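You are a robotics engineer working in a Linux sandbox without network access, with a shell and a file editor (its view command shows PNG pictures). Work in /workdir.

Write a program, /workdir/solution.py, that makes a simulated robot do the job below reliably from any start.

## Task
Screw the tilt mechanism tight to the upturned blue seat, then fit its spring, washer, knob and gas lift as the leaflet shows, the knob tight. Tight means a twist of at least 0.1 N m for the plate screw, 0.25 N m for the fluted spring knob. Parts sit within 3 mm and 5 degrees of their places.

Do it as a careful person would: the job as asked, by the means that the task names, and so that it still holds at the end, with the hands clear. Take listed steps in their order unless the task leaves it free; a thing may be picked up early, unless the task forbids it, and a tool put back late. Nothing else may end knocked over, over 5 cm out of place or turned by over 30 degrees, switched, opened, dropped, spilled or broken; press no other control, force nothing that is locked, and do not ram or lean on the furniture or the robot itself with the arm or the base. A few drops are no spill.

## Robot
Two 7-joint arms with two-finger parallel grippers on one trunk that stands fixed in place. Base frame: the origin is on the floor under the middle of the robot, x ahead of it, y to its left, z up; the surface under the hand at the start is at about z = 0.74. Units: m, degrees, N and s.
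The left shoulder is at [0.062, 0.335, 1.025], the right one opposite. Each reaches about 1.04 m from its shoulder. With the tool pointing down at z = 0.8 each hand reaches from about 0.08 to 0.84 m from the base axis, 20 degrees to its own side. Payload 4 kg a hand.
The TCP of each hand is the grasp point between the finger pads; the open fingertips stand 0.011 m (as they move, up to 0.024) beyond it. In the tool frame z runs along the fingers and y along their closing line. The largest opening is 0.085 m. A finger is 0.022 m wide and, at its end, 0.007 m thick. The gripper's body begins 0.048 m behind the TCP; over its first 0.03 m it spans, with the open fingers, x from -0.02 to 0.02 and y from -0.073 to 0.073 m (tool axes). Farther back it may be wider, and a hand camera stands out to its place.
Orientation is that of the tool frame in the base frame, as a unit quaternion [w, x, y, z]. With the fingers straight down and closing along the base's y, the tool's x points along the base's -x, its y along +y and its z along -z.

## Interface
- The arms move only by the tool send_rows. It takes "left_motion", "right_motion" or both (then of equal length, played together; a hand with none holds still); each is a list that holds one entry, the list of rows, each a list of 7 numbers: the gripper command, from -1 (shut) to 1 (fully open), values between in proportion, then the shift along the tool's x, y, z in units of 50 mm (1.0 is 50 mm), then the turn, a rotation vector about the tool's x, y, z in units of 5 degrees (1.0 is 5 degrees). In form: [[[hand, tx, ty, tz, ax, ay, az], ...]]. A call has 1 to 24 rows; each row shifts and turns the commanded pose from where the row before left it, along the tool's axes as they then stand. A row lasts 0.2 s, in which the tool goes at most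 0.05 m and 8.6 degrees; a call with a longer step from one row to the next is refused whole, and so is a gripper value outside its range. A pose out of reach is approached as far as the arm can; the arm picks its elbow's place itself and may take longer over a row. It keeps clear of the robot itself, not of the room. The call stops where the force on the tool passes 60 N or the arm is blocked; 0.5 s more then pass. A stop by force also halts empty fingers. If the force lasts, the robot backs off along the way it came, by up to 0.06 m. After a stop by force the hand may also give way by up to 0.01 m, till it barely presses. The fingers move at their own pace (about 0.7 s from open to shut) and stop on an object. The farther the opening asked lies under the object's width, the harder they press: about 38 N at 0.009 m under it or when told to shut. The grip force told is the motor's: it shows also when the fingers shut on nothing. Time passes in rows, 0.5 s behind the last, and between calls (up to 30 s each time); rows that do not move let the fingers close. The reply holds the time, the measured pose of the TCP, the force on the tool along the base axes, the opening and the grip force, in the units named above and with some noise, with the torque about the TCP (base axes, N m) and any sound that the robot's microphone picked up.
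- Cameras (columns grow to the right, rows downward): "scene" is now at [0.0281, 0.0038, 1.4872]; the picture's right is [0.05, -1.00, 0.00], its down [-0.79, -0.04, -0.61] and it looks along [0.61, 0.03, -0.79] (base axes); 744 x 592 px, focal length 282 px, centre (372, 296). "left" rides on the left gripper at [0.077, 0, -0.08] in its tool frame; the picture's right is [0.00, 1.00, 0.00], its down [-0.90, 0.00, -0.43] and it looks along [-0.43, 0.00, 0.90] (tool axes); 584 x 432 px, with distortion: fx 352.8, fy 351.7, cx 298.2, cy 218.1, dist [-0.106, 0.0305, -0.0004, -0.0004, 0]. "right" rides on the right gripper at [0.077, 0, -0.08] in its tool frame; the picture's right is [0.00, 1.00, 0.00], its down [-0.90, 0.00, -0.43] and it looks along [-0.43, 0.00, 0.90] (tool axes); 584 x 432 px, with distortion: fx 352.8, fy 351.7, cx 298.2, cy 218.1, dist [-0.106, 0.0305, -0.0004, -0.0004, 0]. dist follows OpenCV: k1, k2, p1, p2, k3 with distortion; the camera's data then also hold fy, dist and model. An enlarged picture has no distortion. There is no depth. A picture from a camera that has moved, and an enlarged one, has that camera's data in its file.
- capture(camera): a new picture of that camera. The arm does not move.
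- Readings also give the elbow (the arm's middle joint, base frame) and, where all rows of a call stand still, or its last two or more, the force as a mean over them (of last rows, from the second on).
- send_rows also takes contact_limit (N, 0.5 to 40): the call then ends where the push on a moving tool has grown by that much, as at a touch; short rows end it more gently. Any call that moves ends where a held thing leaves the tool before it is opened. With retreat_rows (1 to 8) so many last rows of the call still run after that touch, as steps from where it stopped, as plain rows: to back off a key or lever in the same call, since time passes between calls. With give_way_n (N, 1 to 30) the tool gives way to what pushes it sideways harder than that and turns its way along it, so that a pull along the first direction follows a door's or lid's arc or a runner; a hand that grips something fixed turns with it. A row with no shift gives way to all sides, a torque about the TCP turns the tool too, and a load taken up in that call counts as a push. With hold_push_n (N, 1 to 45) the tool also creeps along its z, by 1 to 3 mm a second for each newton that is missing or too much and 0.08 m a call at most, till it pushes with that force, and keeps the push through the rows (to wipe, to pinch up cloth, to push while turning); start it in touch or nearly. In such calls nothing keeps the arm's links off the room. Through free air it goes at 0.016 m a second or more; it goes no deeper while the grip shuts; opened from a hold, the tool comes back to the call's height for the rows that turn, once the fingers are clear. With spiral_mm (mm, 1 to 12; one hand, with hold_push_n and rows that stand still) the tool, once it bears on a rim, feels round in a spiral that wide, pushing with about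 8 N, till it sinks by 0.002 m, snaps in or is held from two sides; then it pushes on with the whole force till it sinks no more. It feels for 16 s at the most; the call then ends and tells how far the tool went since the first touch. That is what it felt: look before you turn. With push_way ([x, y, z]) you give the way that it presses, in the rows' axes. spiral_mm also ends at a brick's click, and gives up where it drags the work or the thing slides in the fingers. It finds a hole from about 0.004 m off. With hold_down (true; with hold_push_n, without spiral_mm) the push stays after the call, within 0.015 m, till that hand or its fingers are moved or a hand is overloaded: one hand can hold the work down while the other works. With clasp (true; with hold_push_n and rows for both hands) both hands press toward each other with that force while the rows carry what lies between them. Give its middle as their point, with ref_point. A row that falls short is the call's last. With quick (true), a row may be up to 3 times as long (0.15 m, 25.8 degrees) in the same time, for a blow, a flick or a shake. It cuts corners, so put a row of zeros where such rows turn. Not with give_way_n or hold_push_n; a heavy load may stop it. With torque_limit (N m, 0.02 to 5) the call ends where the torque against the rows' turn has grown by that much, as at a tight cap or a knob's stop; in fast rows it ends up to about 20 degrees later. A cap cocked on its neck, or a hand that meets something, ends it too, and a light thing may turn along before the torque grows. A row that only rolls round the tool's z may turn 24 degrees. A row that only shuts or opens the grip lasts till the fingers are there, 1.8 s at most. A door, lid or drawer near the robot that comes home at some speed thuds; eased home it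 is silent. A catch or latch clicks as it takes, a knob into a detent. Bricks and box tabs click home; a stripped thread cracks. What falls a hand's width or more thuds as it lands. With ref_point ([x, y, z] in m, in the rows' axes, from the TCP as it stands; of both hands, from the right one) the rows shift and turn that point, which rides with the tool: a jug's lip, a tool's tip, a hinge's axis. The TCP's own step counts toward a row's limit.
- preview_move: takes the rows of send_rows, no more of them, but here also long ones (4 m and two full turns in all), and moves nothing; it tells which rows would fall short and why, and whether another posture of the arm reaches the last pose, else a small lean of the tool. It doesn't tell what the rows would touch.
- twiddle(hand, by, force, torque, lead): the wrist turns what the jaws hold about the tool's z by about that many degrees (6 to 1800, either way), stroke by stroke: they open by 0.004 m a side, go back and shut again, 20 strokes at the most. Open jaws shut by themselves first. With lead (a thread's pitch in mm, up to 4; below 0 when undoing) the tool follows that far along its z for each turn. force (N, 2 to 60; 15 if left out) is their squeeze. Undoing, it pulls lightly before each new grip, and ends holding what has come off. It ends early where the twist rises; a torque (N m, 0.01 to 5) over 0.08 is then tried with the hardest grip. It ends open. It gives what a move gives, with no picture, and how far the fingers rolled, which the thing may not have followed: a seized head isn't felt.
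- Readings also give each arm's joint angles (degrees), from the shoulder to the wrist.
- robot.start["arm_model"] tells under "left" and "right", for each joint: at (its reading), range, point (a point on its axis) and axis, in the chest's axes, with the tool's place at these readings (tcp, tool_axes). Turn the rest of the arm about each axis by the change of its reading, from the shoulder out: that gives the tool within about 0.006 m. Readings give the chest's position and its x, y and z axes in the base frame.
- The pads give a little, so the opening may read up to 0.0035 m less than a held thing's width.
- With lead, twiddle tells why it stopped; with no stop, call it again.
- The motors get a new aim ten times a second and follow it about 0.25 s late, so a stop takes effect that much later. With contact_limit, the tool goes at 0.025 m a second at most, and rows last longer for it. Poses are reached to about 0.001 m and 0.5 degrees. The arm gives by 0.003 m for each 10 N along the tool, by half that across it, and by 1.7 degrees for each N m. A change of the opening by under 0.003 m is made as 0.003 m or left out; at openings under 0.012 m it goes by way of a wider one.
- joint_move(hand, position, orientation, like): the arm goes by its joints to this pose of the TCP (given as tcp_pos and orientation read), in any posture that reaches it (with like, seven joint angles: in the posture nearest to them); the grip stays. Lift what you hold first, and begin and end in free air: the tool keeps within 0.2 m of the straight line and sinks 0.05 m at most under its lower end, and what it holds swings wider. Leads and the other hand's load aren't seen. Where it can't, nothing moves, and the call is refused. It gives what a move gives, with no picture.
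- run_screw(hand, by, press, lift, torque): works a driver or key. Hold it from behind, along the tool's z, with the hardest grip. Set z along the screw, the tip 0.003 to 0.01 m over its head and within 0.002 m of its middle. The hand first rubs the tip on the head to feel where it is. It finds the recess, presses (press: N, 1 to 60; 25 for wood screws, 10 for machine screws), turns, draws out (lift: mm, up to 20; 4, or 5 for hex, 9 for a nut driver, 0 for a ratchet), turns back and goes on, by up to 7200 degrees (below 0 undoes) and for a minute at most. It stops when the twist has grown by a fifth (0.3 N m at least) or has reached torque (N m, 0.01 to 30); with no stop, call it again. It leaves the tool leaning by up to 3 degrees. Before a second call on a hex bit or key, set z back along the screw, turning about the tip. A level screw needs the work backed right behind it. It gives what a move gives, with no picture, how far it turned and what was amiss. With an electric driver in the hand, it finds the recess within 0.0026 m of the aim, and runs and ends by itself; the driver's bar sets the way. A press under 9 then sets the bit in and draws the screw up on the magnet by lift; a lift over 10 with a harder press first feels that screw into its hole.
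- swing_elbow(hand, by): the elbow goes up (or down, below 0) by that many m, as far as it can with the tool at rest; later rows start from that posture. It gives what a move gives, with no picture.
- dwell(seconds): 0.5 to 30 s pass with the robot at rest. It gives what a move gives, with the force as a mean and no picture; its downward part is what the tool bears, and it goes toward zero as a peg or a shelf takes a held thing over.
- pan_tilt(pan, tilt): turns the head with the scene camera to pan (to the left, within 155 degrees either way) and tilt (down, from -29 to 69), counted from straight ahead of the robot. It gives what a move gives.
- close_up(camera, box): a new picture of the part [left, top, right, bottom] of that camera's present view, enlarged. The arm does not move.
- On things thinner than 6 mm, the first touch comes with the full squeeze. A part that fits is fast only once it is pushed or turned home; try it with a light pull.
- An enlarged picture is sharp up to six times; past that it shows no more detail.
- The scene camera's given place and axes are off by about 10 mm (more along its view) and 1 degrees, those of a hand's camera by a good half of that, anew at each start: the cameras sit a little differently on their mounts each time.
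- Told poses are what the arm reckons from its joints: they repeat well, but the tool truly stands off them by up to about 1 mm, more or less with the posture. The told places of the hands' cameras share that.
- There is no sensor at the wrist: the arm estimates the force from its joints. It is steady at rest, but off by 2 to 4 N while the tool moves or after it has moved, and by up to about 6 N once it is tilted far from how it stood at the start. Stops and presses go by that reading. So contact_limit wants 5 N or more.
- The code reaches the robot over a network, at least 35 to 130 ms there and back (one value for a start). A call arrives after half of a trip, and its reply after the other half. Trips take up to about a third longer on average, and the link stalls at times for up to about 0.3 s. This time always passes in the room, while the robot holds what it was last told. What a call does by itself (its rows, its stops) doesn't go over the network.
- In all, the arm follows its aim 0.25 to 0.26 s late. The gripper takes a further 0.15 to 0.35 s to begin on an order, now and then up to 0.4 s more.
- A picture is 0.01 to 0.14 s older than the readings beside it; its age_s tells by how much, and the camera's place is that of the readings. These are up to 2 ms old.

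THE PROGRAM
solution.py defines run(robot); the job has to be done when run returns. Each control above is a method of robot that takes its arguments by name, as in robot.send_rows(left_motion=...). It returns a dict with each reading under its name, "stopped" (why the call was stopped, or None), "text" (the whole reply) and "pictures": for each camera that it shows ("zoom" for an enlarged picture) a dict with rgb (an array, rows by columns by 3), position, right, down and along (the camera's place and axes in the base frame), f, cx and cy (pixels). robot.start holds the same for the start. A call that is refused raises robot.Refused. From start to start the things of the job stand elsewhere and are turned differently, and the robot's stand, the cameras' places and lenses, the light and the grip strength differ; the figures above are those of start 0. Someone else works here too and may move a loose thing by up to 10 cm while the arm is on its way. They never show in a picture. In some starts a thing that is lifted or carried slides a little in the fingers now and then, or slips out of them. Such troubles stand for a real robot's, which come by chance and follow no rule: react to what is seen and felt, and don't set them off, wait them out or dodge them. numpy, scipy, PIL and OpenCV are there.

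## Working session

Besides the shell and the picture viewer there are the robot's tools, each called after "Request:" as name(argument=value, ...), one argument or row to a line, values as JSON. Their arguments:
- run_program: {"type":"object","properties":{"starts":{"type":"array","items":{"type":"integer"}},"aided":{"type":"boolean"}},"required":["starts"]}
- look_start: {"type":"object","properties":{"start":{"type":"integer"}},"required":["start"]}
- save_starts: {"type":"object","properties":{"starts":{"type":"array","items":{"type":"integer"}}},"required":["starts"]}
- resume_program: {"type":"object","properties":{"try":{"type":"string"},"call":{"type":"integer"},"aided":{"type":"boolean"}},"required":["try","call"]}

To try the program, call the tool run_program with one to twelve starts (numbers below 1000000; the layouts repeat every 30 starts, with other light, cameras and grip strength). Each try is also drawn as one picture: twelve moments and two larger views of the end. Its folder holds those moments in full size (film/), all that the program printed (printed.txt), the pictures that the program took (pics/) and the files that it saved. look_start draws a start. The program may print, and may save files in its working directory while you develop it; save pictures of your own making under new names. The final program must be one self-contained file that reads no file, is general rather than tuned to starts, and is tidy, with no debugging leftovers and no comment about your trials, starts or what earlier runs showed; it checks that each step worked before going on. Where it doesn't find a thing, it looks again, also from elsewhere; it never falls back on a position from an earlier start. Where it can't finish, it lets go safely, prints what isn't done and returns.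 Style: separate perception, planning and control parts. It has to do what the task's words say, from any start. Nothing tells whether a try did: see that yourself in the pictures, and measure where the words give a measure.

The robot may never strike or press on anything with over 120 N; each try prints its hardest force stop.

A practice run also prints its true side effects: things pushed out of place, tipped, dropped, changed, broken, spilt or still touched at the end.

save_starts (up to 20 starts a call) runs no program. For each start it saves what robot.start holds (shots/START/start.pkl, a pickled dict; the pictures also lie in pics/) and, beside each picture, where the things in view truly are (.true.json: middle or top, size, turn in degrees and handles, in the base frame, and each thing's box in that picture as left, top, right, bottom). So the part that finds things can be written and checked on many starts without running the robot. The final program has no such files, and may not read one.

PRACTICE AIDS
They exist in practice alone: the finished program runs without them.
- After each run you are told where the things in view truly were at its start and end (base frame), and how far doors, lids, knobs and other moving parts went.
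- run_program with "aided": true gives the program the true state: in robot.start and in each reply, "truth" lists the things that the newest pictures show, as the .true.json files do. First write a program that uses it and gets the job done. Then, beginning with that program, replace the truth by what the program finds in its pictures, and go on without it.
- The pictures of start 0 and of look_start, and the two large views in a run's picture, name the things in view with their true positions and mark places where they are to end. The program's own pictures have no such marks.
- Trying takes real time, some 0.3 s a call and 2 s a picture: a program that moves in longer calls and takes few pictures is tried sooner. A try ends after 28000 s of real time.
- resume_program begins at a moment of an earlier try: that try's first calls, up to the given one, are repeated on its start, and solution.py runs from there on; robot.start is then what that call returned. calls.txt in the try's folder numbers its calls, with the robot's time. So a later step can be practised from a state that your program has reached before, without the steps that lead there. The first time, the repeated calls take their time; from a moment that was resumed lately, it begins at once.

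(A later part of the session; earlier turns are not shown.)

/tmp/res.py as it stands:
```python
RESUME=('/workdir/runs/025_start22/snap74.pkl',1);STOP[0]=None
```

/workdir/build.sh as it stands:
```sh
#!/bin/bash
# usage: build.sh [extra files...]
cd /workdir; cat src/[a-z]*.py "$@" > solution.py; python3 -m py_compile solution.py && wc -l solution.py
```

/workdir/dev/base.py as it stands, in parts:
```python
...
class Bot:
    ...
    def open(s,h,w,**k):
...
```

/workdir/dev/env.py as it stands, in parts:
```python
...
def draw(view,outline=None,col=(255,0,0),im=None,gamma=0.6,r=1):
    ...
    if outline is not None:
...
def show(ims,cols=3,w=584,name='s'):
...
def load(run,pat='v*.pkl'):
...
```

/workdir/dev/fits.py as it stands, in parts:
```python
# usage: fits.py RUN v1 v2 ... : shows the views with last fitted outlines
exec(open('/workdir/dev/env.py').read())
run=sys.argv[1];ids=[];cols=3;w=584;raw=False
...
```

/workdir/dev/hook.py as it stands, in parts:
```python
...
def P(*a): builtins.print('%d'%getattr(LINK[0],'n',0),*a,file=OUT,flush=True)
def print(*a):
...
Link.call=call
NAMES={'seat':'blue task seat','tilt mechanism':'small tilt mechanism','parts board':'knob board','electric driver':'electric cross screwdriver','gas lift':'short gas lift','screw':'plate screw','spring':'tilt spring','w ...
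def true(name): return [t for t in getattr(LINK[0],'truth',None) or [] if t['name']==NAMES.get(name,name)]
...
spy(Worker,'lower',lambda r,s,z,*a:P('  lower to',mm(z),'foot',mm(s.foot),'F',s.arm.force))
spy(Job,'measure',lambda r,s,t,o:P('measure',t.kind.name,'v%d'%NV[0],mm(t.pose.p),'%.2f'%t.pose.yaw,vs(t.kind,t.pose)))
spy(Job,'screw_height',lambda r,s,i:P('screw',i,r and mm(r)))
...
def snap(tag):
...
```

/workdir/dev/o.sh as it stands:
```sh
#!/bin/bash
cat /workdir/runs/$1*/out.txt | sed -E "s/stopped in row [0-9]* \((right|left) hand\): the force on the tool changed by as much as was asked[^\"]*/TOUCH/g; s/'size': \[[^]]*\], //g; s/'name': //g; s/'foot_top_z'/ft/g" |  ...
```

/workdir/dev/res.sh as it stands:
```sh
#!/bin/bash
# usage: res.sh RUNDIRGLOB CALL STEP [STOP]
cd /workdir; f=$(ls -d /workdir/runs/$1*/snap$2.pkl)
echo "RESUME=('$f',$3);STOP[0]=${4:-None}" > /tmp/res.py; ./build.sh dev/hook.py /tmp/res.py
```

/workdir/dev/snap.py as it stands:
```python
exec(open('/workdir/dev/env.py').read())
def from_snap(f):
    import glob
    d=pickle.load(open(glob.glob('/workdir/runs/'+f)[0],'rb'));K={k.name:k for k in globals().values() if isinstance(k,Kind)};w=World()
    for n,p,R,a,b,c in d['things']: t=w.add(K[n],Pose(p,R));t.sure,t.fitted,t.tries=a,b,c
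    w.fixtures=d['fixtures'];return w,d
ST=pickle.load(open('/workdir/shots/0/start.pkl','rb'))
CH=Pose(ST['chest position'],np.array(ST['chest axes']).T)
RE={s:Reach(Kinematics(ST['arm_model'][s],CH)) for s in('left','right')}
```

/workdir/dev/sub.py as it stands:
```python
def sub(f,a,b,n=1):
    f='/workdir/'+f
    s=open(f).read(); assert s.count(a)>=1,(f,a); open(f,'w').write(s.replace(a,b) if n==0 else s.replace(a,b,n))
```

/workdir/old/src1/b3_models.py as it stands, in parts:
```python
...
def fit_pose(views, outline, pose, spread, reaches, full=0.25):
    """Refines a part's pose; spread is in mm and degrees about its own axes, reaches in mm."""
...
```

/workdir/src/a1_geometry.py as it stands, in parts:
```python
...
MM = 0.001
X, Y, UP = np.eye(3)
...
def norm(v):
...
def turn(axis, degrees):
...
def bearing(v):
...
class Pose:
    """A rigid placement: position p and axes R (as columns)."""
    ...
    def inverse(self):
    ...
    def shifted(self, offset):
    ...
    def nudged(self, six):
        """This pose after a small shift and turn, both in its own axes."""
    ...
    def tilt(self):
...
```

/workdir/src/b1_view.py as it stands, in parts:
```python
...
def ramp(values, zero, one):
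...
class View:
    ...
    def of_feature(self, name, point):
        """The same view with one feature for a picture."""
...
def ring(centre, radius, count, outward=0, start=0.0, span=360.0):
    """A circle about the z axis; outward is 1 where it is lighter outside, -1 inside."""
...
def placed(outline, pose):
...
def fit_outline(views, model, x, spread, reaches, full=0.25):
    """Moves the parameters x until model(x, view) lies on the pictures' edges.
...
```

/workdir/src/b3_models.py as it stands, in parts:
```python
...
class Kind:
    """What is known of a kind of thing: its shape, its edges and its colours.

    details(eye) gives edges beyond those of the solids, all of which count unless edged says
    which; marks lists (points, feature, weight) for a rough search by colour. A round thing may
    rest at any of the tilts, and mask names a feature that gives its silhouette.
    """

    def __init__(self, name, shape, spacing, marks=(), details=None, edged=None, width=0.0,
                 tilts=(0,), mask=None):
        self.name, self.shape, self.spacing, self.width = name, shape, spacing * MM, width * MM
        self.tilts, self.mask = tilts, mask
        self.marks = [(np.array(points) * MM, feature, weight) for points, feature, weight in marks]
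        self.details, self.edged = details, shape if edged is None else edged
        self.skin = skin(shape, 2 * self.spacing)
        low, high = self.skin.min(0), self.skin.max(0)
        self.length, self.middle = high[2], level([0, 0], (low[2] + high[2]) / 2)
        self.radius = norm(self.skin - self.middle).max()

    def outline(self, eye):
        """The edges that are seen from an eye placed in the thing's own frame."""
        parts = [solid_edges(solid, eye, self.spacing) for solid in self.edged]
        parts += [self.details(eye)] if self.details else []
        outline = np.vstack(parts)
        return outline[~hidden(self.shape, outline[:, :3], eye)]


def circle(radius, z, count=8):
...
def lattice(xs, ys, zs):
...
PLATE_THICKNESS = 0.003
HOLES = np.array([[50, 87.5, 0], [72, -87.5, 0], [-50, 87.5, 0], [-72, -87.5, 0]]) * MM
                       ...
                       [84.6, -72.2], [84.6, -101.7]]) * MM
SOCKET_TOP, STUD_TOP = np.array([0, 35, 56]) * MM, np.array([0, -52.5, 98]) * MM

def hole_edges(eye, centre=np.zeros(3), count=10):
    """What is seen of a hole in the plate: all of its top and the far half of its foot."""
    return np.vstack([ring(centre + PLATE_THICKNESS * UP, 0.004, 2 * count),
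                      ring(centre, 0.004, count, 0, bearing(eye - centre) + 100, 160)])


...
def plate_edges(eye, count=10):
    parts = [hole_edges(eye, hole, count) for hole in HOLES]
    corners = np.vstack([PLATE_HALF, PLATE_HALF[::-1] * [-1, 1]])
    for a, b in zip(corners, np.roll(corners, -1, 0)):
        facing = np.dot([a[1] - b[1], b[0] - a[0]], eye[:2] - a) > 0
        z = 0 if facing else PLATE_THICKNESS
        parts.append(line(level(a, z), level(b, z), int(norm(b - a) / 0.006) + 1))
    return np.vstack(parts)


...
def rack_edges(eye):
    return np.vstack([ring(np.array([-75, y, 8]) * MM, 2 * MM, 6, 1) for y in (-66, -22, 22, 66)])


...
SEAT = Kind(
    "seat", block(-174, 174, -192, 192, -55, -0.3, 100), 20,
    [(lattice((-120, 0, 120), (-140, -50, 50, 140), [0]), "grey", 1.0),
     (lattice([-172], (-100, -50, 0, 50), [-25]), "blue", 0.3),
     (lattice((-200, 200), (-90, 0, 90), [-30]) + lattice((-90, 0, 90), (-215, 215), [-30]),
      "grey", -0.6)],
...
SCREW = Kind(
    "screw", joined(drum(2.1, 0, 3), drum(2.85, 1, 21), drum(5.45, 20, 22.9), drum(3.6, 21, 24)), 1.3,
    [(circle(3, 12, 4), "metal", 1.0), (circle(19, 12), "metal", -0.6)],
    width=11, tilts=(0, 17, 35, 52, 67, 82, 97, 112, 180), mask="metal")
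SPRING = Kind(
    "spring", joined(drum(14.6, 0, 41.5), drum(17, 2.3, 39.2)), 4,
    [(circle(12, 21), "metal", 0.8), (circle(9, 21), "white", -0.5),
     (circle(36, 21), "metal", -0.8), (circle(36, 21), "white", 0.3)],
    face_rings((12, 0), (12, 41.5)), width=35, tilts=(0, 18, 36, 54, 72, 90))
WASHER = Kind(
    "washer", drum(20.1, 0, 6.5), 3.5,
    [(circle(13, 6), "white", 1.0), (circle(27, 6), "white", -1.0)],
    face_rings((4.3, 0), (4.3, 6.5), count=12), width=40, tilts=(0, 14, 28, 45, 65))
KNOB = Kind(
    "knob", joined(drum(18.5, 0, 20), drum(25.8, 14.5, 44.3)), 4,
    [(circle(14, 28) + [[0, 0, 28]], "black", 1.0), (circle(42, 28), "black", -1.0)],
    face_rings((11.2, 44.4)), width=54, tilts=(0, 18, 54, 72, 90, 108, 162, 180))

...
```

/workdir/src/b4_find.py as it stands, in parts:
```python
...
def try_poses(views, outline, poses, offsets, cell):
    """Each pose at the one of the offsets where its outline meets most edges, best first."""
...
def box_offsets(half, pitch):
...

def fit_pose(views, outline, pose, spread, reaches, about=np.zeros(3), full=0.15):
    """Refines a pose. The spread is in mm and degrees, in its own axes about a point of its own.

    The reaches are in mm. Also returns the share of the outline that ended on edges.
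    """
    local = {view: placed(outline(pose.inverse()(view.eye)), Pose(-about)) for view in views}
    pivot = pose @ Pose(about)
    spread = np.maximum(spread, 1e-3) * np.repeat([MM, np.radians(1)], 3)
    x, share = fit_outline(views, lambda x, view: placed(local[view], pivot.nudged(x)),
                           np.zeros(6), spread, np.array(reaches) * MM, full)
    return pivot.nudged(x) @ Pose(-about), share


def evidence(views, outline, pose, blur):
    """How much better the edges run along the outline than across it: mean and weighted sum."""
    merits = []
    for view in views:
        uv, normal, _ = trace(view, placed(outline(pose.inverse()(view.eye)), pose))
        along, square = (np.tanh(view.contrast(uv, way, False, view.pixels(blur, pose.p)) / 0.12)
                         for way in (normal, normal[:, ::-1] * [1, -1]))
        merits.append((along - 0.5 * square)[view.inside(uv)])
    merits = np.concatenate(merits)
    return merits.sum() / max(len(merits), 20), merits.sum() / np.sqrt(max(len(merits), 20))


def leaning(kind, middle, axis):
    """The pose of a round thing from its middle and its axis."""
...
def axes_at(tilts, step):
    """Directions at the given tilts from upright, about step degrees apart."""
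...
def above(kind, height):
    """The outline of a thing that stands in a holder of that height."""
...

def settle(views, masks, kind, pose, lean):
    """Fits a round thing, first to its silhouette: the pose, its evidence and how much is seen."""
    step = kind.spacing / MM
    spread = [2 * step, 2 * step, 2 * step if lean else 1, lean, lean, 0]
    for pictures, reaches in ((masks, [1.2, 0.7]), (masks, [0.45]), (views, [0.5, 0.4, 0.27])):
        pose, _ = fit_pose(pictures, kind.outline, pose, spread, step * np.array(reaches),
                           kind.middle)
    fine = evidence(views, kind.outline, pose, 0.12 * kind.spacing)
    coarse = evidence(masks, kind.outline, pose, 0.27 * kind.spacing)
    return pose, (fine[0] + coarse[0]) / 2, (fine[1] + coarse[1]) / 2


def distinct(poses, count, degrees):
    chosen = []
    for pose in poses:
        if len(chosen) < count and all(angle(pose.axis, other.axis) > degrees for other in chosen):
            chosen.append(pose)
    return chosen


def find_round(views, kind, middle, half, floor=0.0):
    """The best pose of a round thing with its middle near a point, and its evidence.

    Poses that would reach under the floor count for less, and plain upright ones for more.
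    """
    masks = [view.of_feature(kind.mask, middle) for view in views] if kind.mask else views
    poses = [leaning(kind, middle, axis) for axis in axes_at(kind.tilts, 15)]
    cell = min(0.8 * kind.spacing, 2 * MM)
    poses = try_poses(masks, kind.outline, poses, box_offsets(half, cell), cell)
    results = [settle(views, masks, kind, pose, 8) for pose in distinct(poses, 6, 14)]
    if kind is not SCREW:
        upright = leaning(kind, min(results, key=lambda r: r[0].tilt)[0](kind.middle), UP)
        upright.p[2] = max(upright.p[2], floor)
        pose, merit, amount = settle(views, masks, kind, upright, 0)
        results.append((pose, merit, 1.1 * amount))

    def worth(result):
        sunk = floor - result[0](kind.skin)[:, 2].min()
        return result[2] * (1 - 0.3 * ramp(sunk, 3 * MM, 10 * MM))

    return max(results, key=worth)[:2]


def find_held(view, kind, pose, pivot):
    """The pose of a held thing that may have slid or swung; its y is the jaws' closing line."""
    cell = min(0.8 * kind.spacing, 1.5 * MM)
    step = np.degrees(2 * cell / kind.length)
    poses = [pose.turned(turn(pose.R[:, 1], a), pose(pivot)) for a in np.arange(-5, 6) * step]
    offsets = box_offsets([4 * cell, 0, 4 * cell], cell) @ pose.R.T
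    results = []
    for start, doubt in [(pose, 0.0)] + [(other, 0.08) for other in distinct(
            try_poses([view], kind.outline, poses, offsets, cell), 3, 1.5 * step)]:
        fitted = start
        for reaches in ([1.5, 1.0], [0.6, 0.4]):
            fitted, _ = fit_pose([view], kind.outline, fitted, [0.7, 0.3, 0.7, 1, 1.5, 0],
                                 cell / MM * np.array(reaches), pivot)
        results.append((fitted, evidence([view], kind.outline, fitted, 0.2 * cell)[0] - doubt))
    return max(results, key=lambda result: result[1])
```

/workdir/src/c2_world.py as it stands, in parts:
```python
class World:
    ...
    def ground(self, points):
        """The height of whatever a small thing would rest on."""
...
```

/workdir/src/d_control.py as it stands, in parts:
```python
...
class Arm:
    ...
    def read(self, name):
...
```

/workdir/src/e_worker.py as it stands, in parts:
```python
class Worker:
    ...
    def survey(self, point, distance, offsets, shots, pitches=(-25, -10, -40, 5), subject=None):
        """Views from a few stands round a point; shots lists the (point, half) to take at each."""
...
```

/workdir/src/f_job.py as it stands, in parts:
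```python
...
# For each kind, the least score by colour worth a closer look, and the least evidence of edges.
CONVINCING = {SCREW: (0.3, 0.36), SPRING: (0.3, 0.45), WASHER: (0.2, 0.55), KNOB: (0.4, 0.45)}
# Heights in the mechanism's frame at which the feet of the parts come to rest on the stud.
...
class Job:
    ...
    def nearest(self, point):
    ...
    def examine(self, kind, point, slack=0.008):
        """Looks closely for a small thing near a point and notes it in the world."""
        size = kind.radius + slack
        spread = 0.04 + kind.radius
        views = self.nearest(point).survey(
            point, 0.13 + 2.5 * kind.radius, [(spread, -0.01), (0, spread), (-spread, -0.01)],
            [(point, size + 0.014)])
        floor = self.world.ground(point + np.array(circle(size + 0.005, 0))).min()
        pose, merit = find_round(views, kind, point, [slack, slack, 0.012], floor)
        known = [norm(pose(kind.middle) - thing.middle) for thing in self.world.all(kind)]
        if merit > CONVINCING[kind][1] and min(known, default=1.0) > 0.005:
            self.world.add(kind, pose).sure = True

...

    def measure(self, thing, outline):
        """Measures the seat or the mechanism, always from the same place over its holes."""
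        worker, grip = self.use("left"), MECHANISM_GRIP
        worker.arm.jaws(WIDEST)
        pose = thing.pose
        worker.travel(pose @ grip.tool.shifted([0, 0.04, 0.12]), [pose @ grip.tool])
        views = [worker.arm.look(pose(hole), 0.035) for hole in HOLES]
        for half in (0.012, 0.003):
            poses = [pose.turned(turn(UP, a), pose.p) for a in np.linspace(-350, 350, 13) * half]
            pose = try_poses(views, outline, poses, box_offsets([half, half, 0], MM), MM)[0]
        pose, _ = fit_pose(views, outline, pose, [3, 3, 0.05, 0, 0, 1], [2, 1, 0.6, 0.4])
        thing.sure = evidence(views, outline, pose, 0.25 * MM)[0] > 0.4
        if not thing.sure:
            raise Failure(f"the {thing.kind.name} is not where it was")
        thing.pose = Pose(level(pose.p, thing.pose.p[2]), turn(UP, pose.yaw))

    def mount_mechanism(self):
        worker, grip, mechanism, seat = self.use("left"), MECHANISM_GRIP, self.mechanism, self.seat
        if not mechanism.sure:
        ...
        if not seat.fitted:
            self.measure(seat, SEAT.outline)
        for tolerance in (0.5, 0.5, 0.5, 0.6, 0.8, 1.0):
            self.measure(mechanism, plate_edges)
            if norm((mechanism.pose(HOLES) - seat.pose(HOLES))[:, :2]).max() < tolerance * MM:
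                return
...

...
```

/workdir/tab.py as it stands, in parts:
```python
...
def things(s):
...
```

View /workdir/pics/s.png

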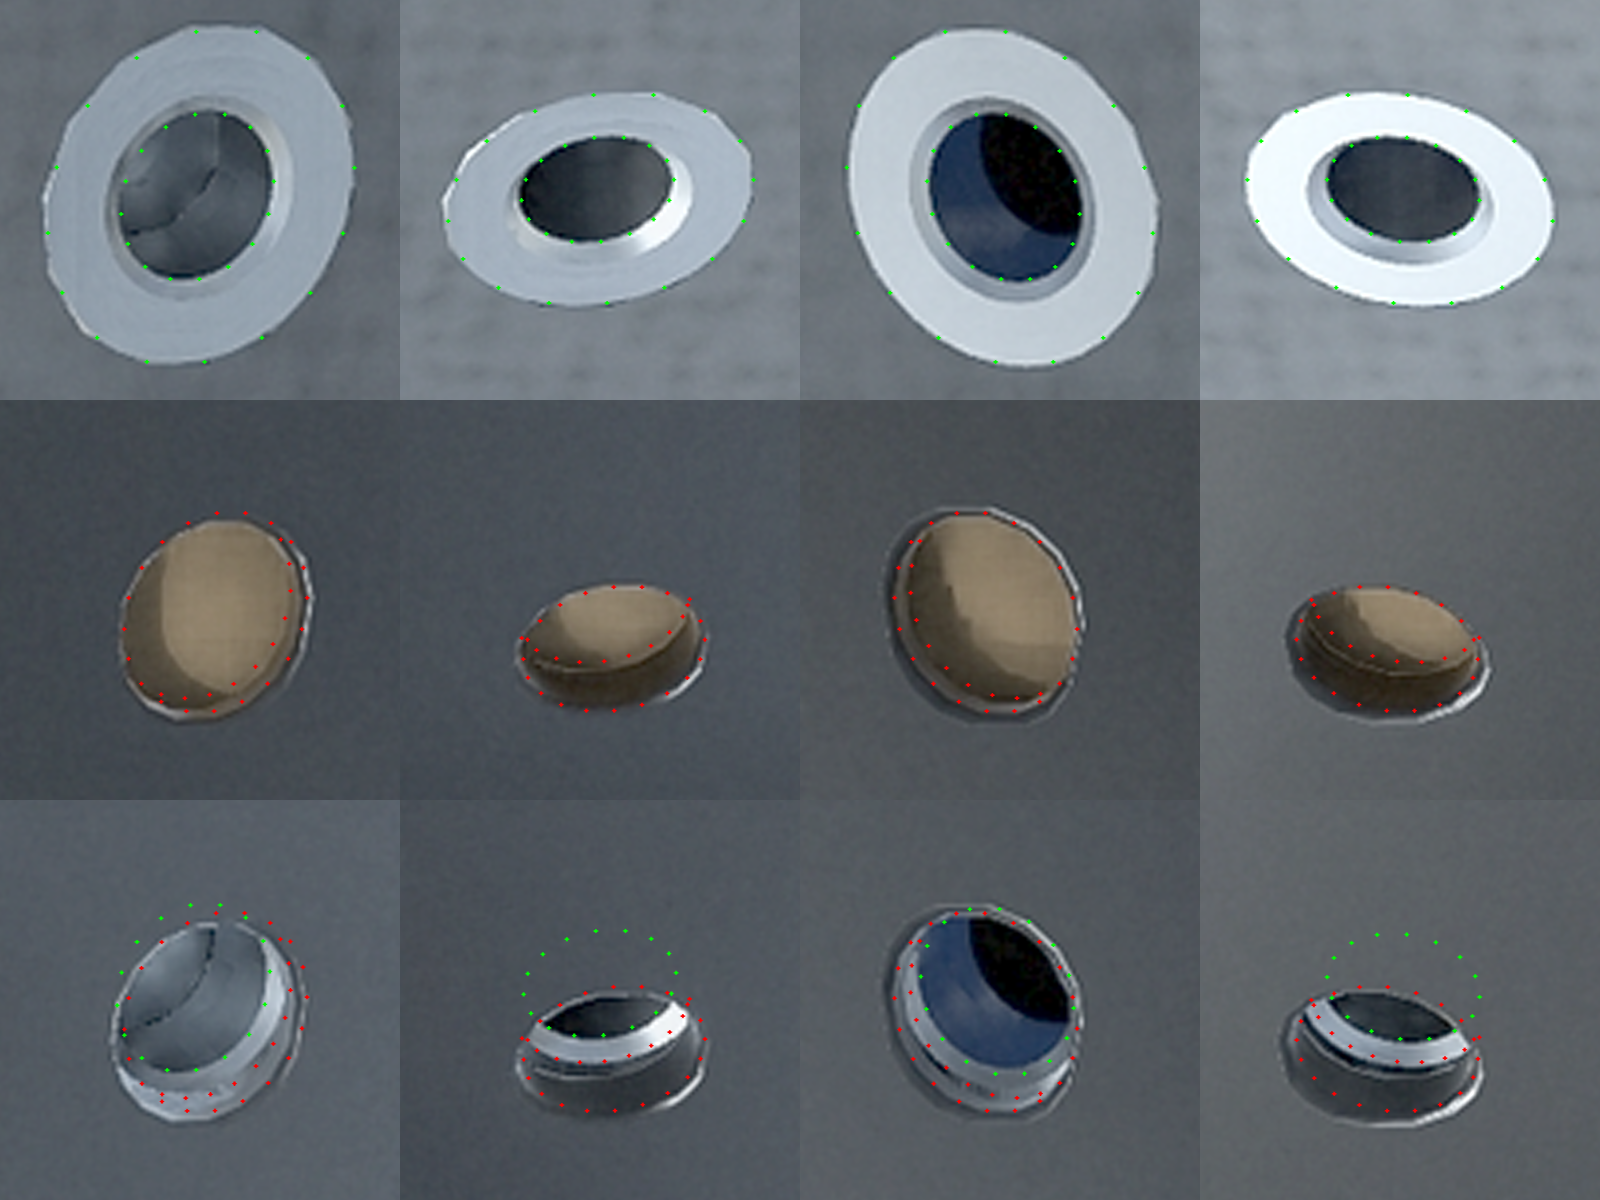

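```bash
cd /workdir && python3 - <<'E'
exec(open('dev/sub.py').read())
sub('src/b3_models.py','''    return np.vstack([ring(centre + PLATE_THICKNESS * UP, 0.004, 2 * count),
                      ring(centre, 0.004, count, 0, bearing(eye - centre) + 100, 160)])
''','''    return np.vstack([ring(centre + 2.7 * MM * UP, 0.004, 2 * count),
                      ring(centre + 0.3 * MM * UP, 0.004, count, 0, bearing(eye - centre) + 100, 160)])


def all_hole_edges(eye, count=10):
    return np.vstack([hole_edges(eye, hole, count) for hole in HOLES])
''')
sub('src/b3_models.py','''    parts = [hole_edges(eye, hole, count) for hole in HOLES]
''','''    parts = [all_hole_edges(eye, count)]
''')
sub('src/f_job.py','''    def measure(self, thing, outline):''','''    def measure(self, thing, outline, holes):''')
sub('src/f_job.py','''        pose, _ = fit_pose(views, outline, pose, [3, 3, 0.05, 0, 0, 1], [2, 1, 0.6, 0.4])
''','''        for model, reaches in ((outline, [2, 1, 0.6]), (holes, [0.6, 0.45, 0.35])):
            pose, _ = fit_pose(views, model, pose, [3, 3, 0, 0, 0, 1], reaches)
''')
sub('src/f_job.py','self.measure(mechanism, plate_edges)','self.measure(mechanism, plate_edges, all_hole_edges)')
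sub('src/f_job.py','self.measure(seat, SEAT.outline)','self.measure(seat, insert_edges, insert_edges)')
sub('dev/hook.py',"lambda r,s,t,o:P('measure'","lambda r,s,t,*o:P('measure'")
E
python3 dev/fits.py 027 30-41 c6 w300
```

```text
(no output)
```

View /workdir/pics/s.png

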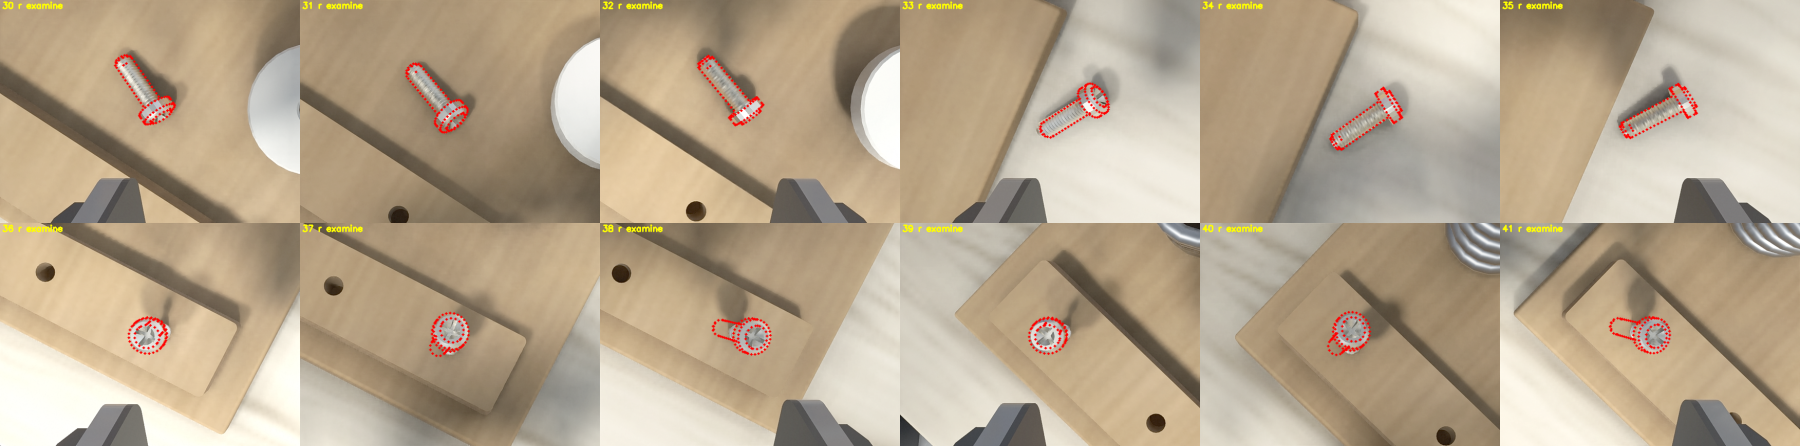

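```bash
cd /workdir && cat > /tmp/t.py <<'E'
exec(open('/workdir/dev/env.py').read())
V=load('027','v03*.pkl');b=Pose([.578,-.291,.749])
ims=[]
for v in V[6:9]:
    im=draw(v)
    for r,z,c in((2,8,(255,0,0)),(3.1,9,(0,255,0))):
        draw(v,placed(np.vstack([ring(np.array([-75,y,z])*MM,r*MM,12) for y in(-66,-22,22,66)]),b),c,im)
    ims.append(im)
show(ims,3,584)
import json
for f in sorted(glob.glob('/workdir/shots/*/pics/*scene*.true.json'),key=lambda f:int(f.split('/')[3])):
    T=json.load(open(f));T=T if isinstance(T,list) else T.get('things',T)
    B=[t for t in T if t['name']=='knob board']
    if not B: print(f,'no board');continue
    c=np.array(B[0]['centre'])*[1,1,0]+[0,0,.749]
    print(f.split('/')[3],' '.join('%s%s/%d'%(t['name'].split()[-1][:2],tuple(np.round((t['centre']-c)*1000).astype(int).tolist()),t['tilt']) for t in T if t['name'] in('plate screw','tilt spring','spring washer','fluted spring knob')).replace(', ',','))
E
python3 /tmp/t.py
```

```text
0 sp(-10,60,21)/0 wa(-10,-60,13)/0 sc(-105,-2,1)/114 sc(-63,-114,-5)/82 sc(-29,-114,-5)/81 sc(-109,-93,-5)/81 kn(55,0,22)/0
1 sp(-10,60,21)/0 wa(-10,-60,13)/0 sc(-65,-98,4)/81 sc(19,-106,0)/110 sc(-112,-104,-5)/81 sc(-50,36,4)/81 kn(55,0,22)/0
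2 sp(-10,60,21)/0 wa(-10,-60,13)/0 sc(37,-116,-5)/82 sc(-116,79,-5)/82 sc(-75,-65,12)/0 sc(83,-108,-5)/81 kn(55,0,22)/0
3 sp(-10,60,21)/0 wa(-10,-60,13)/0 sc(-112,57,-5)/82 sc(-35,-13,4)/81 sc(-75,-22,12)/0 sc(-105,-76,0)/54 kn(73,-155,17)/90
4 sp(-10,60,21)/0 wa(-10,-60,13)/0 sc(-107,-7,-1)/106 sc(-75,-21,12)/0 sc(58,-87,4)/81 sc(-75,-66,12)/0 kn(55,0,22)/0
5 sp(-10,60,21)/0 wa(-10,-60,13)/0 sc(-53,-7,4)/81 sc(-72,-108,0)/108 sc(-47,30,4)/81 sc(28,-93,4)/81 kn(55,0,22)/0
6 sp(-10,60,21)/0 wa(-10,-60,13)/0 sc(-111,69,-5)/81 sc(-111,4,-1)/58 sc(112,-87,-5)/82 sc(74,-68,4)/81 kn(55,0,22)/0
/workdir/shots/7/pics/000_scene.true.json no board
8 sp(-10,60,21)/0 wa(-10,-60,13)/0 sc(76,-78,4)/81 sc(-75,22,12)/0 sc(-107,-100,0)/54 sc(-112,69,-5)/81 kn(55,0,22)/0
9 sp(-10,60,21)/0 wa(-10,-60,13)/0 sc(15,-111,-1)/59 sc(-125,12,-5)/82 sc(61,-95,4)/81 sc(-95,-96,3)/76 kn(55,0,22)/0
10 sp(-10,60,21)/0 wa(-10,-60,13)/0 sc(-105,63,0)/54 sc(-54,-31,4)/81 sc(93,-88,4)/79 sc(39,-105,0)/54 kn(55,0,22)/0
11 sp(-14,59,21)/0 wa(-6,-60,13)/0 sc(-79,61,12)/0 sc(-58,-120,-5)/82 sc(-107,-101,-5)/81 sc(-101,-53,0)/54 kn(55,4,22)/0
12 sp(-10,60,21)/0 wa(-10,-60,13)/0 sc(-75,66,12)/0 sc(-106,-41,0)/108 sc(-84,-118,-5)/82 sc(-106,86,0)/54 kn(55,0,22)/0
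13 sp(-107,-106,16)/20 wa(-8,-60,13)/0 sc(-99,20,4)/81 sc(-106,42,0)/108 sc(-48,-26,4)/81 sc(-52,35,4)/81 kn(55,2,22)/0
/workdir/shots/14/pics/000_scene.true.json no board
15 sp(-10,60,21)/0 wa(-10,-60,13)/0 sc(63,-74,4)/81 sc(-109,-79,-5)/82 sc(-75,-22,12)/0 sc(-104,-42,0)/54 kn(55,0,22)/0
16 sp(-10,60,21)/0 wa(-10,-60,13)/0 sc(-111,29,-5)/82 sc(-29,5,4)/81 sc(-116,-13,-5)/81 sc(53,-114,-5)/81 kn(55,0,22)/0
17 sp(-10,60,21)/0 wa(-10,-60,13)/0 sc(-99,-109,-5)/81 sc(-53,-84,4)/82 sc(28,-108,0)/54 sc(-42,-10,4)/81 kn(55,0,22)/0
18 sp(-10,60,21)/0 wa(-10,-60,13)/0 sc(-121,-26,-5)/81 sc(-52,-31,4)/81 sc(39,-80,4)/81 sc(-31,-10,4)/81 kn(55,0,22)/0
/workdir/shots/19/pics/000_scene.true.json no board
/workdir/shots/20/pics/000_scene.true.json no board
21 sp(-10,60,21)/0 wa(-10,-60,13)/0 sc(-75,66,12)/0 sc(63,-121,-5)/82 sc(-43,10,4)/81 sc(-81,-109,-5)/81 kn(55,0,22)/0
22 sp(-10,60,21)/0 wa(-10,-60,13)/0 sc(-75,66,12)/0 sc(-36,-9,4)/81 sc(69,-114,-5)/81 sc(-75,-66,12)/0 kn(55,0,22)/0
23 sp(-10,60,21)/0 wa(-10,-60,13)/0 sc(-52,2,4)/81 sc(-105,-10,-5)/81 sc(91,-118,-5)/82 sc(10,-108,0)/108 kn(55,0,22)/0
24 sp(-10,60,21)/0 wa(-10,-60,13)/0 sc(-31,-124,-5)/82 sc(-95,-34,4)/81 sc(-110,-63,-5)/82 sc(78,-62,4)/81 kn(55,0,22)/0
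/workdir/shots/25/pics/000_scene.true.json no board
26 sp(-13,60,21)/0 wa(-8,-60,13)/0 sc(-113,78,-5)/82 sc(46,-91,4)/81 sc(-74,-25,12)/0 sc(-104,-114,-5)/81 kn(55,2,22)/0
27 sp(-10,60,21)/0 wa(-10,-60,13)/0 sc(-96,-116,-5)/82 sc(-41,-106,0)/108 sc(-75,-22,12)/0 sc(-99,104,0)/54 kn(55,0,22)/0
28 sp(18,-147,8)/90 wa(-10,-60,13)/0 sc(-97,95,3)/76 sc(-57,-112,3)/180 sc(-49,48,4)/81 sc(-28,28,4)/81 kn(55,0,22)/0
29 sp(-12,59,21)/0 wa(-8,-60,13)/0 sc(-105,-69,0)/111 sc(-105,40,1)/114 sc(54,-83,4)/81 sc(-121,-15,-5)/81 kn(55,1,22)/0
```

View /workdir/pics/s.png

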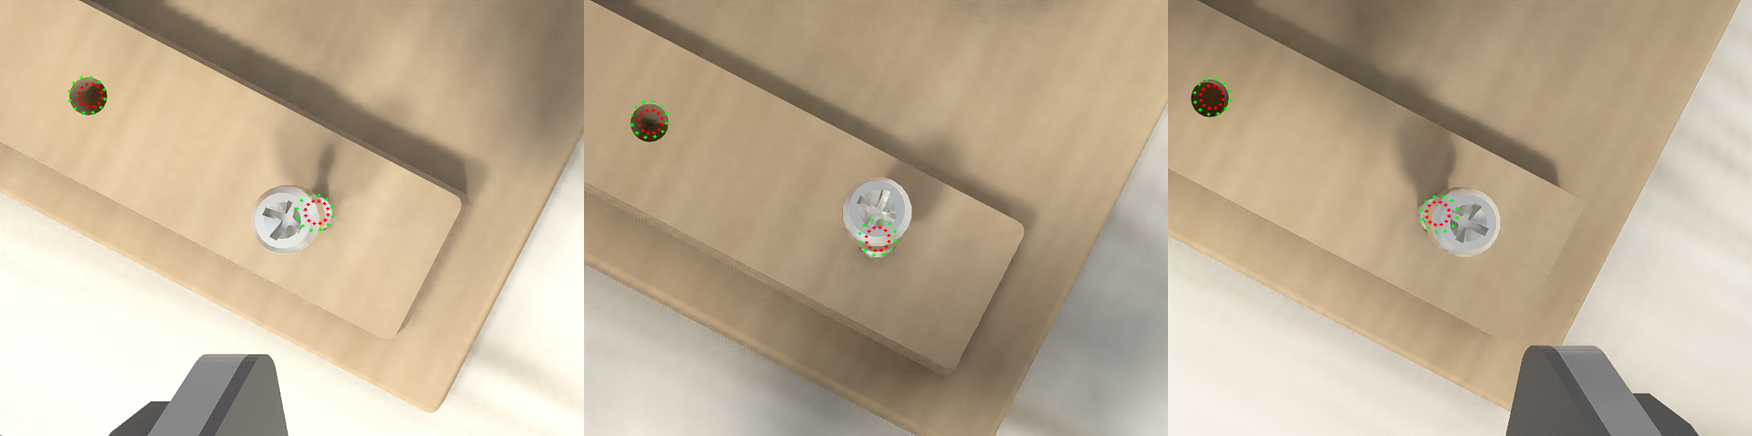

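```bash
cd /workdir && python3 - <<'E'
exec(open('dev/sub.py').read())
sub('src/b3_models.py','''    return np.vstack([ring(np.array([-75, y, 8]) * MM, 2 * MM, 6, 1) for y in (-66, -22, 22, 66)])
''','''    return np.vstack([ring(hole, 3.15 * MM, 6, 1) for hole in RACK_HOLES])
''')
sub('src/b3_models.py','''SOCKET_TOP, STUD_TOP =''','''RACK_HOLES = np.array(lattice([-75], (-66, -22, 22, 66), [9])) * MM
SOCKET_TOP, STUD_TOP =''')
sub('src/b3_models.py','''    which; marks lists (points, feature, weight) for a rough search by colour. A round thing may
    rest at any of the tilts, and mask names a feature that gives its silhouette.
''','''    which; marks lists (points, feature, weight) for a rough search by colour. A round thing may
    lean at any of the tilts, and lies on a flat at one of the rests; mask names a feature that
    gives its silhouette.
''')
sub('src/b3_models.py','''                 tilts=(0,), mask=None):''','''                 tilts=(0,), rests=(0,), mask=None):''')
sub('src/b3_models.py','self.tilts, self.mask = tilts, mask','self.tilts, self.rests, self.mask = tilts, rests, mask')
sub('src/b3_models.py','''112, 180), mask="metal")''','''112, 180), rests=(81.3, 180), mask="metal")''')
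sub('src/b3_models.py','''tilts=(0, 18, 36, 54, 72, 90))''','''tilts=(0, 18, 36, 54, 72, 90), rests=(0, 90))''')
sub('src/b3_models.py','''108, 162, 180))''','''108, 162, 180), rests=(0, 180))''')
s=open('src/b4_find.py').read()
a=s.index('def fit_pose(');b=s.index('def evidence(')
s=s[:a]+'''def fit_pose(views, outline, pose, spread, reaches, pivot=None):
    """Refines a pose within a spread (mm and degrees, about the pivot's axes) and reaches (mm)."""
    pivot = pivot or pose
    inner = pivot.inverse() @ pose
    local = {view: placed(outline(pose.inverse()(view.eye)), inner) for view in views}
    spread = np.maximum(spread, 1e-3) * np.repeat([MM, np.radians(1)], 3)
    x, _ = fit_outline(views, lambda x, view: placed(local[view], pivot.nudged(x)),
                       np.zeros(6), spread, np.array(reaches) * MM, 0.15)
    return pivot.nudged(x) @ inner


'''+s[b:]
s=s.replace('pose, _ = fit_pose','pose = fit_pose').replace('fitted, _ = fit_pose','fitted = fit_pose')
s=s.replace('cell / MM * np.array(reaches), pivot)','cell / MM * np.array(reaches), fitted @ Pose(pivot))')
a=s.index('def settle(');b=s.index('def distinct(')
s=s[:a]+'''def settle(views, masks, kind, pose, spread, outline=None, pivot=None):
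    """Fits a round thing, first to its silhouette: the pose, its evidence and how much is seen."""
    outline, step = outline or kind.outline, kind.spacing / MM
    for pictures, reaches in ((masks, [1.2, 0.7]), (masks, [0.45]), (views, [0.5, 0.4, 0.27])):
        pose = fit_pose(pictures, outline, pose, spread, step * np.array(reaches),
                        Pose(pose(kind.middle if pivot is None else pivot)))
    fine = evidence(views, outline, pose, 0.12 * kind.spacing)
    coarse = evidence(masks, outline, pose, 0.27 * kind.spacing)
    return pose, (fine[0] + coarse[0]) / 2, (fine[1] + coarse[1]) / 2


def at_tilt(kind, pose, tilt):
    """The pose of a round thing with the same middle and heading at another tilt."""
    return leaning(kind, pose(kind.middle), turn(UP, bearing(pose.axis)) @ turn(Y, tilt) @ UP)


def sunk(kind, pose, ground):
    """How far the thing reaches under the ground, its outermost millimetres not counted."""
    points = pose(kind.skin)
    under = np.min([ground(points + offset) for offset in circle(1.5 * MM, 0, 4)], 0)
    return (under - points[:, 2]).max()


'''+s[b:]
a=s.index('def find_round(');b=s.index('def find_held(')
s=s[:a]+'''def find_round(views, kind, middle, half, ground, holes=()):
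    """The best pose of a round thing with its middle near a point, and its evidence.

    Poses that rest plainly on the ground, or in one of the rack's holes, count for more than
    free ones, and those that reach under the ground for less.
    """
    masks = [view.of_feature(kind.mask, middle) for view in views] if kind.mask else views
    poses = [leaning(kind, middle, axis) for axis in axes_at(kind.tilts, 15)]
    cell, play = min(0.8 * kind.spacing, 2 * MM), 2 * kind.spacing / MM
    poses = try_poses(masks, kind.outline, poses, box_offsets(half, cell), cell)
    free = [settle(views, masks, kind, pose, [play] * 3 + [8] * 3) for pose in distinct(poses, 6, 14)]
    free.sort(key=lambda result: -result[2])
    results = [(pose, merit, amount * (1 - 0.3 * ramp(sunk(kind, pose, ground), 2 * MM, 8 * MM)))
               for pose, merit, amount in free]
    for rest in kind.rests:
        for pose in [pose for pose, _, _ in free if abs(pose.tilt - rest) < 25][:2]:
            pose = at_tilt(kind, pose, rest)
            pose = pose.shifted((np.median(ground(pose(kind.skin))) - pose(kind.skin)[:, 2].min()) * UP)
            pose, merit, amount = settle(views, masks, kind, pose, [play, play, 0.4, 0, 0, 8])
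            results.append((pose, merit, amount * (1.08 if sunk(kind, pose, ground) < 2 * MM else 0.9)))
    for hole in holes:
        if norm((hole - middle)[:2]) < 0.015:
            head = above(kind, 0.009)
            pose = try_poses(masks, head, [Pose(hole - 0.009 * UP)], box_offsets([3 * MM, 3 * MM, 0], cell), cell)[0]
            pose, merit, amount = settle(views, masks, kind, pose, [1.5, 1.5, 0.4, 2, 2, 0], head, 0.021 * UP)
            results.append((pose, merit, 1.05 * amount))
    return max(results, key=lambda result: result[2])[:2]


'''+s[b:]
open('src/b4_find.py','w').write(s)
sub('src/f_job.py','pose, _ = fit_pose','pose = fit_pose')
sub('src/f_job.py','''        views = self.nearest(point).survey(
            point, 0.13 + 2.5 * kind.radius, [(spread, -0.01), (0, spread), (-spread, -0.01)],
            [(point, size + 0.014)])
        floor = self.world.ground(point + np.array(circle(size + 0.005, 0))).min()
        pose, merit = find_round(views, kind, point, [slack, slack, 0.012], floor)
''','''        for share in (1.0, 0.6, 0.3):
            try:
                views = self.nearest(point).survey(
                    point, 0.13 + 2.5 * kind.radius, share * spread * np.array([[1, -0.2], [0, 1], [-1, -0.2]]),
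                    [(point, size + 0.01)])
                break
            except Failure:
                continue
        else:
            return
        holes = self.board.pose(RACK_HOLES) if kind is SCREW else ()
        pose, merit = find_round(views, kind, point, [slack, slack, 0.012], self.world.ground, holes)
''')
sub('src/f_job.py','SCREW: (0.3, 0.36)','SCREW: (0.3, 0.26)')
E
cat > /tmp/t.py <<'E'
exec(open('/workdir/dev/snap.py').read())
w,d=from_snap('027*/snap151.pkl');V=load('027');F={f[0]:f for f in pickle.load(open('/workdir/runs/027_start22/fits.pkl','rb'))}
N={SCREW:'plate screw',KNOB:'fluted spring knob',SPRING:'tilt spring',WASHER:'spring washer'};ims=[]
for k,kind in [(21,KNOB),(24,SPRING),(27,WASHER)]+[(k,SCREW) for k in(30,33,36,39,46,53,60,63,70,73)]:
    views=V[k-1:k+2];m=F[k][2][0];t=time.time()
    p,q=find_round(views,kind,m,[.008,.008,.012],w.ground,w.things[3].pose(RACK_HOLES) if kind is SCREW else())
    T=min([t for t in views[0].d['truth'] if t['name']==N[kind]],key=lambda t:norm(m-t['centre']))
    print(k,kind.name,((p(kind.middle)-T['centre'])*1000).round(1),round(p.tilt),T['tilt'],round(q,2),round(time.time()-t,1))
E
python3 /tmp/t.py
```

```text
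21 knob [-0.2  0.  -0.7] 0 0 0.68 1.0
24 spring [ 0.1  0.1 -0.1] 0 0 0.78 0.8
27 washer [-0.2 -0.   0.5] 0 0 0.84 0.5
30 screw [-0.  -0.4  0.4] 81 81 0.45 1.7
33 screw [-0.  -1.1  0.1] 81 81 0.4 1.6
36 screw [-0.3  0.3  0.1] 1 0 0.51 1.6
39 screw [ 0.1 -0.3  0.3] 2 0 0.52 1.6
46 screw [ 0.  -0.9  0.7] 81 81 0.38 1.7
53 screw [ 0.1 -1.3 -0.1] 81 81 0.34 1.6
60 screw [ 0.1 -1.2  0.3] 81 81 0.36 1.6
63 screw [ 61.4 -24.2  -8.8] 81 0 0.12 1.7
70 screw [-0.1 -1.1  0.6] 81 81 0.38 1.7
73 screw [ 69.4 -22.1  -7.8] 81 0 0.13 1.7
```

```bash
cd /workdir && dev/res.sh 025 74 1
```

```text
2259 solution.py
```

Request:
resume_program(
  try="025_start22",
  call=74,
  aided=true,
)

```text
start 22: the program crashed; ended at 570 s after 164 calls; force stops 0; side effects: none; picture: runs/028_start22/film.png
truly, at the start (base frame, m): blue task seat middle [0.648, 0.034, 0.767], turned -90.0 degrees; small tilt mechanism middle [0.608, 0.367, 0.798], turned -90.0 degrees; tilt spring middle [0.568, -0.231, 0.77], turned -90.0 degrees; spring washer middle [0.568, -0.351, 0.762], turned -90.0 degrees; short gas lift middle [0.753, 0.314, 0.871], turned -90.0 degrees; plate screw middle [0.503, -0.225, 0.761], turned -90.0 degrees; plate screw middle [0.542, -0.3, 0.753], turned 132.0 degrees; plate screw middle [0.647, -0.405, 0.744], turned 25.0 degrees; plate screw middle [0.503, -0.357, 0.761], turned -90.0 degrees; fluted spring knob middle [0.633, -0.291, 0.771], turned -90.0 degrees; electric cross screwdriver middle [0.756, -0.248, 0.899], turned -90.0 degrees; knob board middle [0.578, -0.291, 0.753], turned -90.0 degrees; cross screwdriver middle [0.757, -0.334, 0.841], turned -90.0 degrees; way bar (green end pushed in: it drives in; red: o middle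 [0.752, -0.248, 0.848], slid to 0.005 (shut -0.005, open 0.005); electric cross screwdriver shaft middle [0.757, -0.248, 0.795], turned to -0.1 degrees (shut 0.0, open 360.0); tool block middle [0.757, -0.291, 0.775], turned -90.0 degrees
truly, at the end (base frame, m): blue task seat middle [0.648, 0.034, 0.767], turned -90.0 degrees; small tilt mechanism middle [0.688, 0.033, 0.844], turned -90.0 degrees; tilt spring middle [0.568, -0.231, 0.77], turned -90.0 degrees; spring washer middle [0.568, -0.351, 0.762], turned -90.0 degrees; short gas lift middle [0.753, 0.314, 0.871], turned -90.0 degrees; plate screw middle [0.503, -0.225, 0.761], turned -90.0 degrees; plate screw middle [0.542, -0.3, 0.753], turned 132.0 degrees; plate screw middle [0.503, -0.357, 0.761], turned -90.0 degrees; fluted spring knob middle [0.633, -0.291, 0.771], turned -90.0 degrees
truly, parts that move: way bar (green end pushed in: it drives in; red: o slides from -5 (shut) to 5 (open) mm: 5 at the start, 5 to 5 on the way, 5 at the end; electric cross screwdriver shaft turns from 0 (shut) to 360 (open) degrees: -0.1 at the start, -0.1 to -0.1 on the way, -0.1 at the end
Traceback (most recent call last):
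  File "solution.py", line 2257, in run
    try: _run(robot)
         ~~~~^^^^^^^
  File "solution.py", line 2162, in run
    steps[0][1]()
    ~~~~~~~~~~~^^
  File "solution.py", line 2085, in fasten_mechanism
    self.insist(self.place_screw, index, times=8)
    ~~~~~~~~~~~^^^^^^^^^^^^^^^^^^^^^^^^^^^^^^^^^^
  File "solution.py", line 1789, in insist
    return step(*arguments)
  File "solution.py", line 2025, in place_screw
    worker, plan = self.fetch(SCREW, Pose(self.mechanism.pose(hole - 0.004 * UP)), 0.022)
                   ~~~~~~~~~~^^^^^^^^^^^^^^^^^^^^^^^^^^^^^^^^^^^^^^^^^^^^^^^^^^^^^^^^^^^^
  File "solution.py", line 1950, in fetch
    self.pick(worker, plan)
    ~~~~~~~~~^^^^^^^^^^^^^^
  File "solution.py", line 1937, in pick
    pose, merit = find_near([view], thing.kind.outline, thing.pose, [3, 3, 0.5], 0.8)
                  ~~~~~~~~~^^^^^^^^^^^^^^^^^^^^^^^^^^^^^^^^^^^^^^^^^^^^^^^^^^^^^^^^^^
  File "solution.py", line 2217, in wrapped
    r=f(*a,**k)
  File "solution.py", line 849, in find_near
    pose = fit_pose(views, outline, pose, np.minimum(half, 1.5), cell * np.array([1.6, 1, 0.6]))
  File "solution.py", line 790, in fit_pose
    spread = np.maximum(spread, 1e-3) * np.repeat([MM, np.radians(1)], 3)
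             ~~~~~~~~~~~~~~~~~~~~~~~~~^~~~~~~~~~~~~~~~~~~~~~~~~~~~~~~~~~~
ValueError: operands could not be broadcast together with shapes (3,) (6,)
```

```bash
cd /workdir; dev/o.sh 028 200
```

```text
87 measure seat v4 [647.4 32.2 795.0] 0.04 err [-0.6 -1.8 0.4] tilt 0/0
95 measure tilt mechanism v8 [567.9 365.9 749.0] -0.02 err [-0.1 -1.1 -0.1] tilt 0/0
105  took tilt mechanism op [57.9] off [-0.4 0.9 -0.6] F [-0.6  0.1  2.5]
116   lower to [792.0] foot [647.8 31.7 794.9] F [-1.4 -1.9 -3.7]
126 measure tilt mechanism v12 [647.8 31.8 795.0] 0.27 err [-0.2 -1.1 -0.1] tilt 0/0
135  took tilt mechanism op [57.9] off [-0.7 -0.1 0.2] F [-1.1  1.4  1.8]
144   lower to [792.0] foot [647.6 32.6 794.9] F [ 0.1 -0.8 -2.7]
154 measure tilt mechanism v16 [647.3 32.5 795.0] 0.06 err [-0.7 -0.5 -0.1] tilt 0/0
154 ## Done: putting the mechanism on the seat. t=300
172 round knob v21-23 [633.0 -291.1 770.3] from [1.9 -5.7 0.4] q 0.66 err [-0.0 -0.1 -0.7] tilt 0/0
180 round spring v24-26 [567.9 -230.9 770.0] from [-1.9 0.1 7.8] q 0.78 err [-0.1 0.1 -0.0] tilt 0/0
189 round washer v27-29 [567.8 -351.1 762.5] from [-1.8 3.4 -1.3] q 0.84 err [-0.2 -0.1 0.5] tilt 1/0
198 round screw v30-32 [503.0 -225.3 761.1] from [-0.1 0.6 1.6] q 0.50 err [-0.0 -0.3 0.1] tilt 2/0
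207 round screw v33-35 [542.0 -300.5 753.6] from [-3.0 -8.2 -0.1] q 0.48 err [-0.0 -0.5 0.6] tilt 81/81
216 round screw v36-38 [646.8 -406.0 744.4] from [0.1 4.2 0.6] q 0.40 err [-0.2 -1.0 0.4] tilt 81/81
226 round screw v39-41 [502.8 -356.9 761.5] from [0.1 -2.9 1.2] q 0.48 err [-0.2 0.1 0.5] tilt 2/0
226 ## Done: finding the small parts. t=534
226 plan left screw [503.0 -225.3 761.1] final cost 0.4 -17 -15 w [11.0]
238 Traceback (most recent call last):
  File "solution.py", line 2257, in run
    try: _run(robot)
         ~~~~^^^^^^^
  File "solution.py", line 2162, in run
    steps[0][1]()
    ~~~~~~~~~~~^^
  File "solution.py", line 2085, in fasten_mechanism
    self.insist(self.place_screw, index, times=8)
    ~~~~~~~~~~~^^^^^^^^^^^^^^^^^^^^^^^^^^^^^^^^^^
  File "solution.py", line 1789, in insist
    return step(*arguments)
  File "solution.py", line 2025, in place_screw
    worker, plan = self.fetch(SCREW, Pose(self.mechanism.pose(hole - 0.004 * UP)), 0.022)
                   ~~~~~~~~~~^^^^^^^^^^^^^^^^^^^^^^^^^^^^^^^^^^^^^^^^^^^^^^^^^^^^^^^^^^^^
  File "solution.py", line 1950, in fetch
    self.pick(worker, plan)
    ~~~~~~~~~^^^^^^^^^^^^^^
  File "solution.py", line 1937, in pick
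    pose, merit = find_near([view], thing.kind.outline, thing.pose, [3, 3, 0.5], 0.8)
                  ~~~~~~~~~^^^^^^^^^^^^^^^^^^^^^^^^^^^^^^^^^^^^^^^^^^^^^^^^^^^^^^^^^^
  File "solution.py", line 2217, in wrapped
    r=f(*a,**k)
  File "solution.py", line 849, in find_near
    pose = fit_pose(views, outline, pose, np.minimum(half, 1.5), cell * np.array([1.6, 1, 0.6]))
  File "solution.py", line 790, in fit_pose
    spread = np.maximum(spread, 1e-3) * np.repeat([MM, np.radians(1)], 3)
             ~~~~~~~~~~~~~~~~~~~~~~~~~^~~~~~~~~~~~~~~~~~~~~~~~~~~~~~~~~~~
ValueError: operands could not be broadcast together with shapes (3,) (6,) 
```

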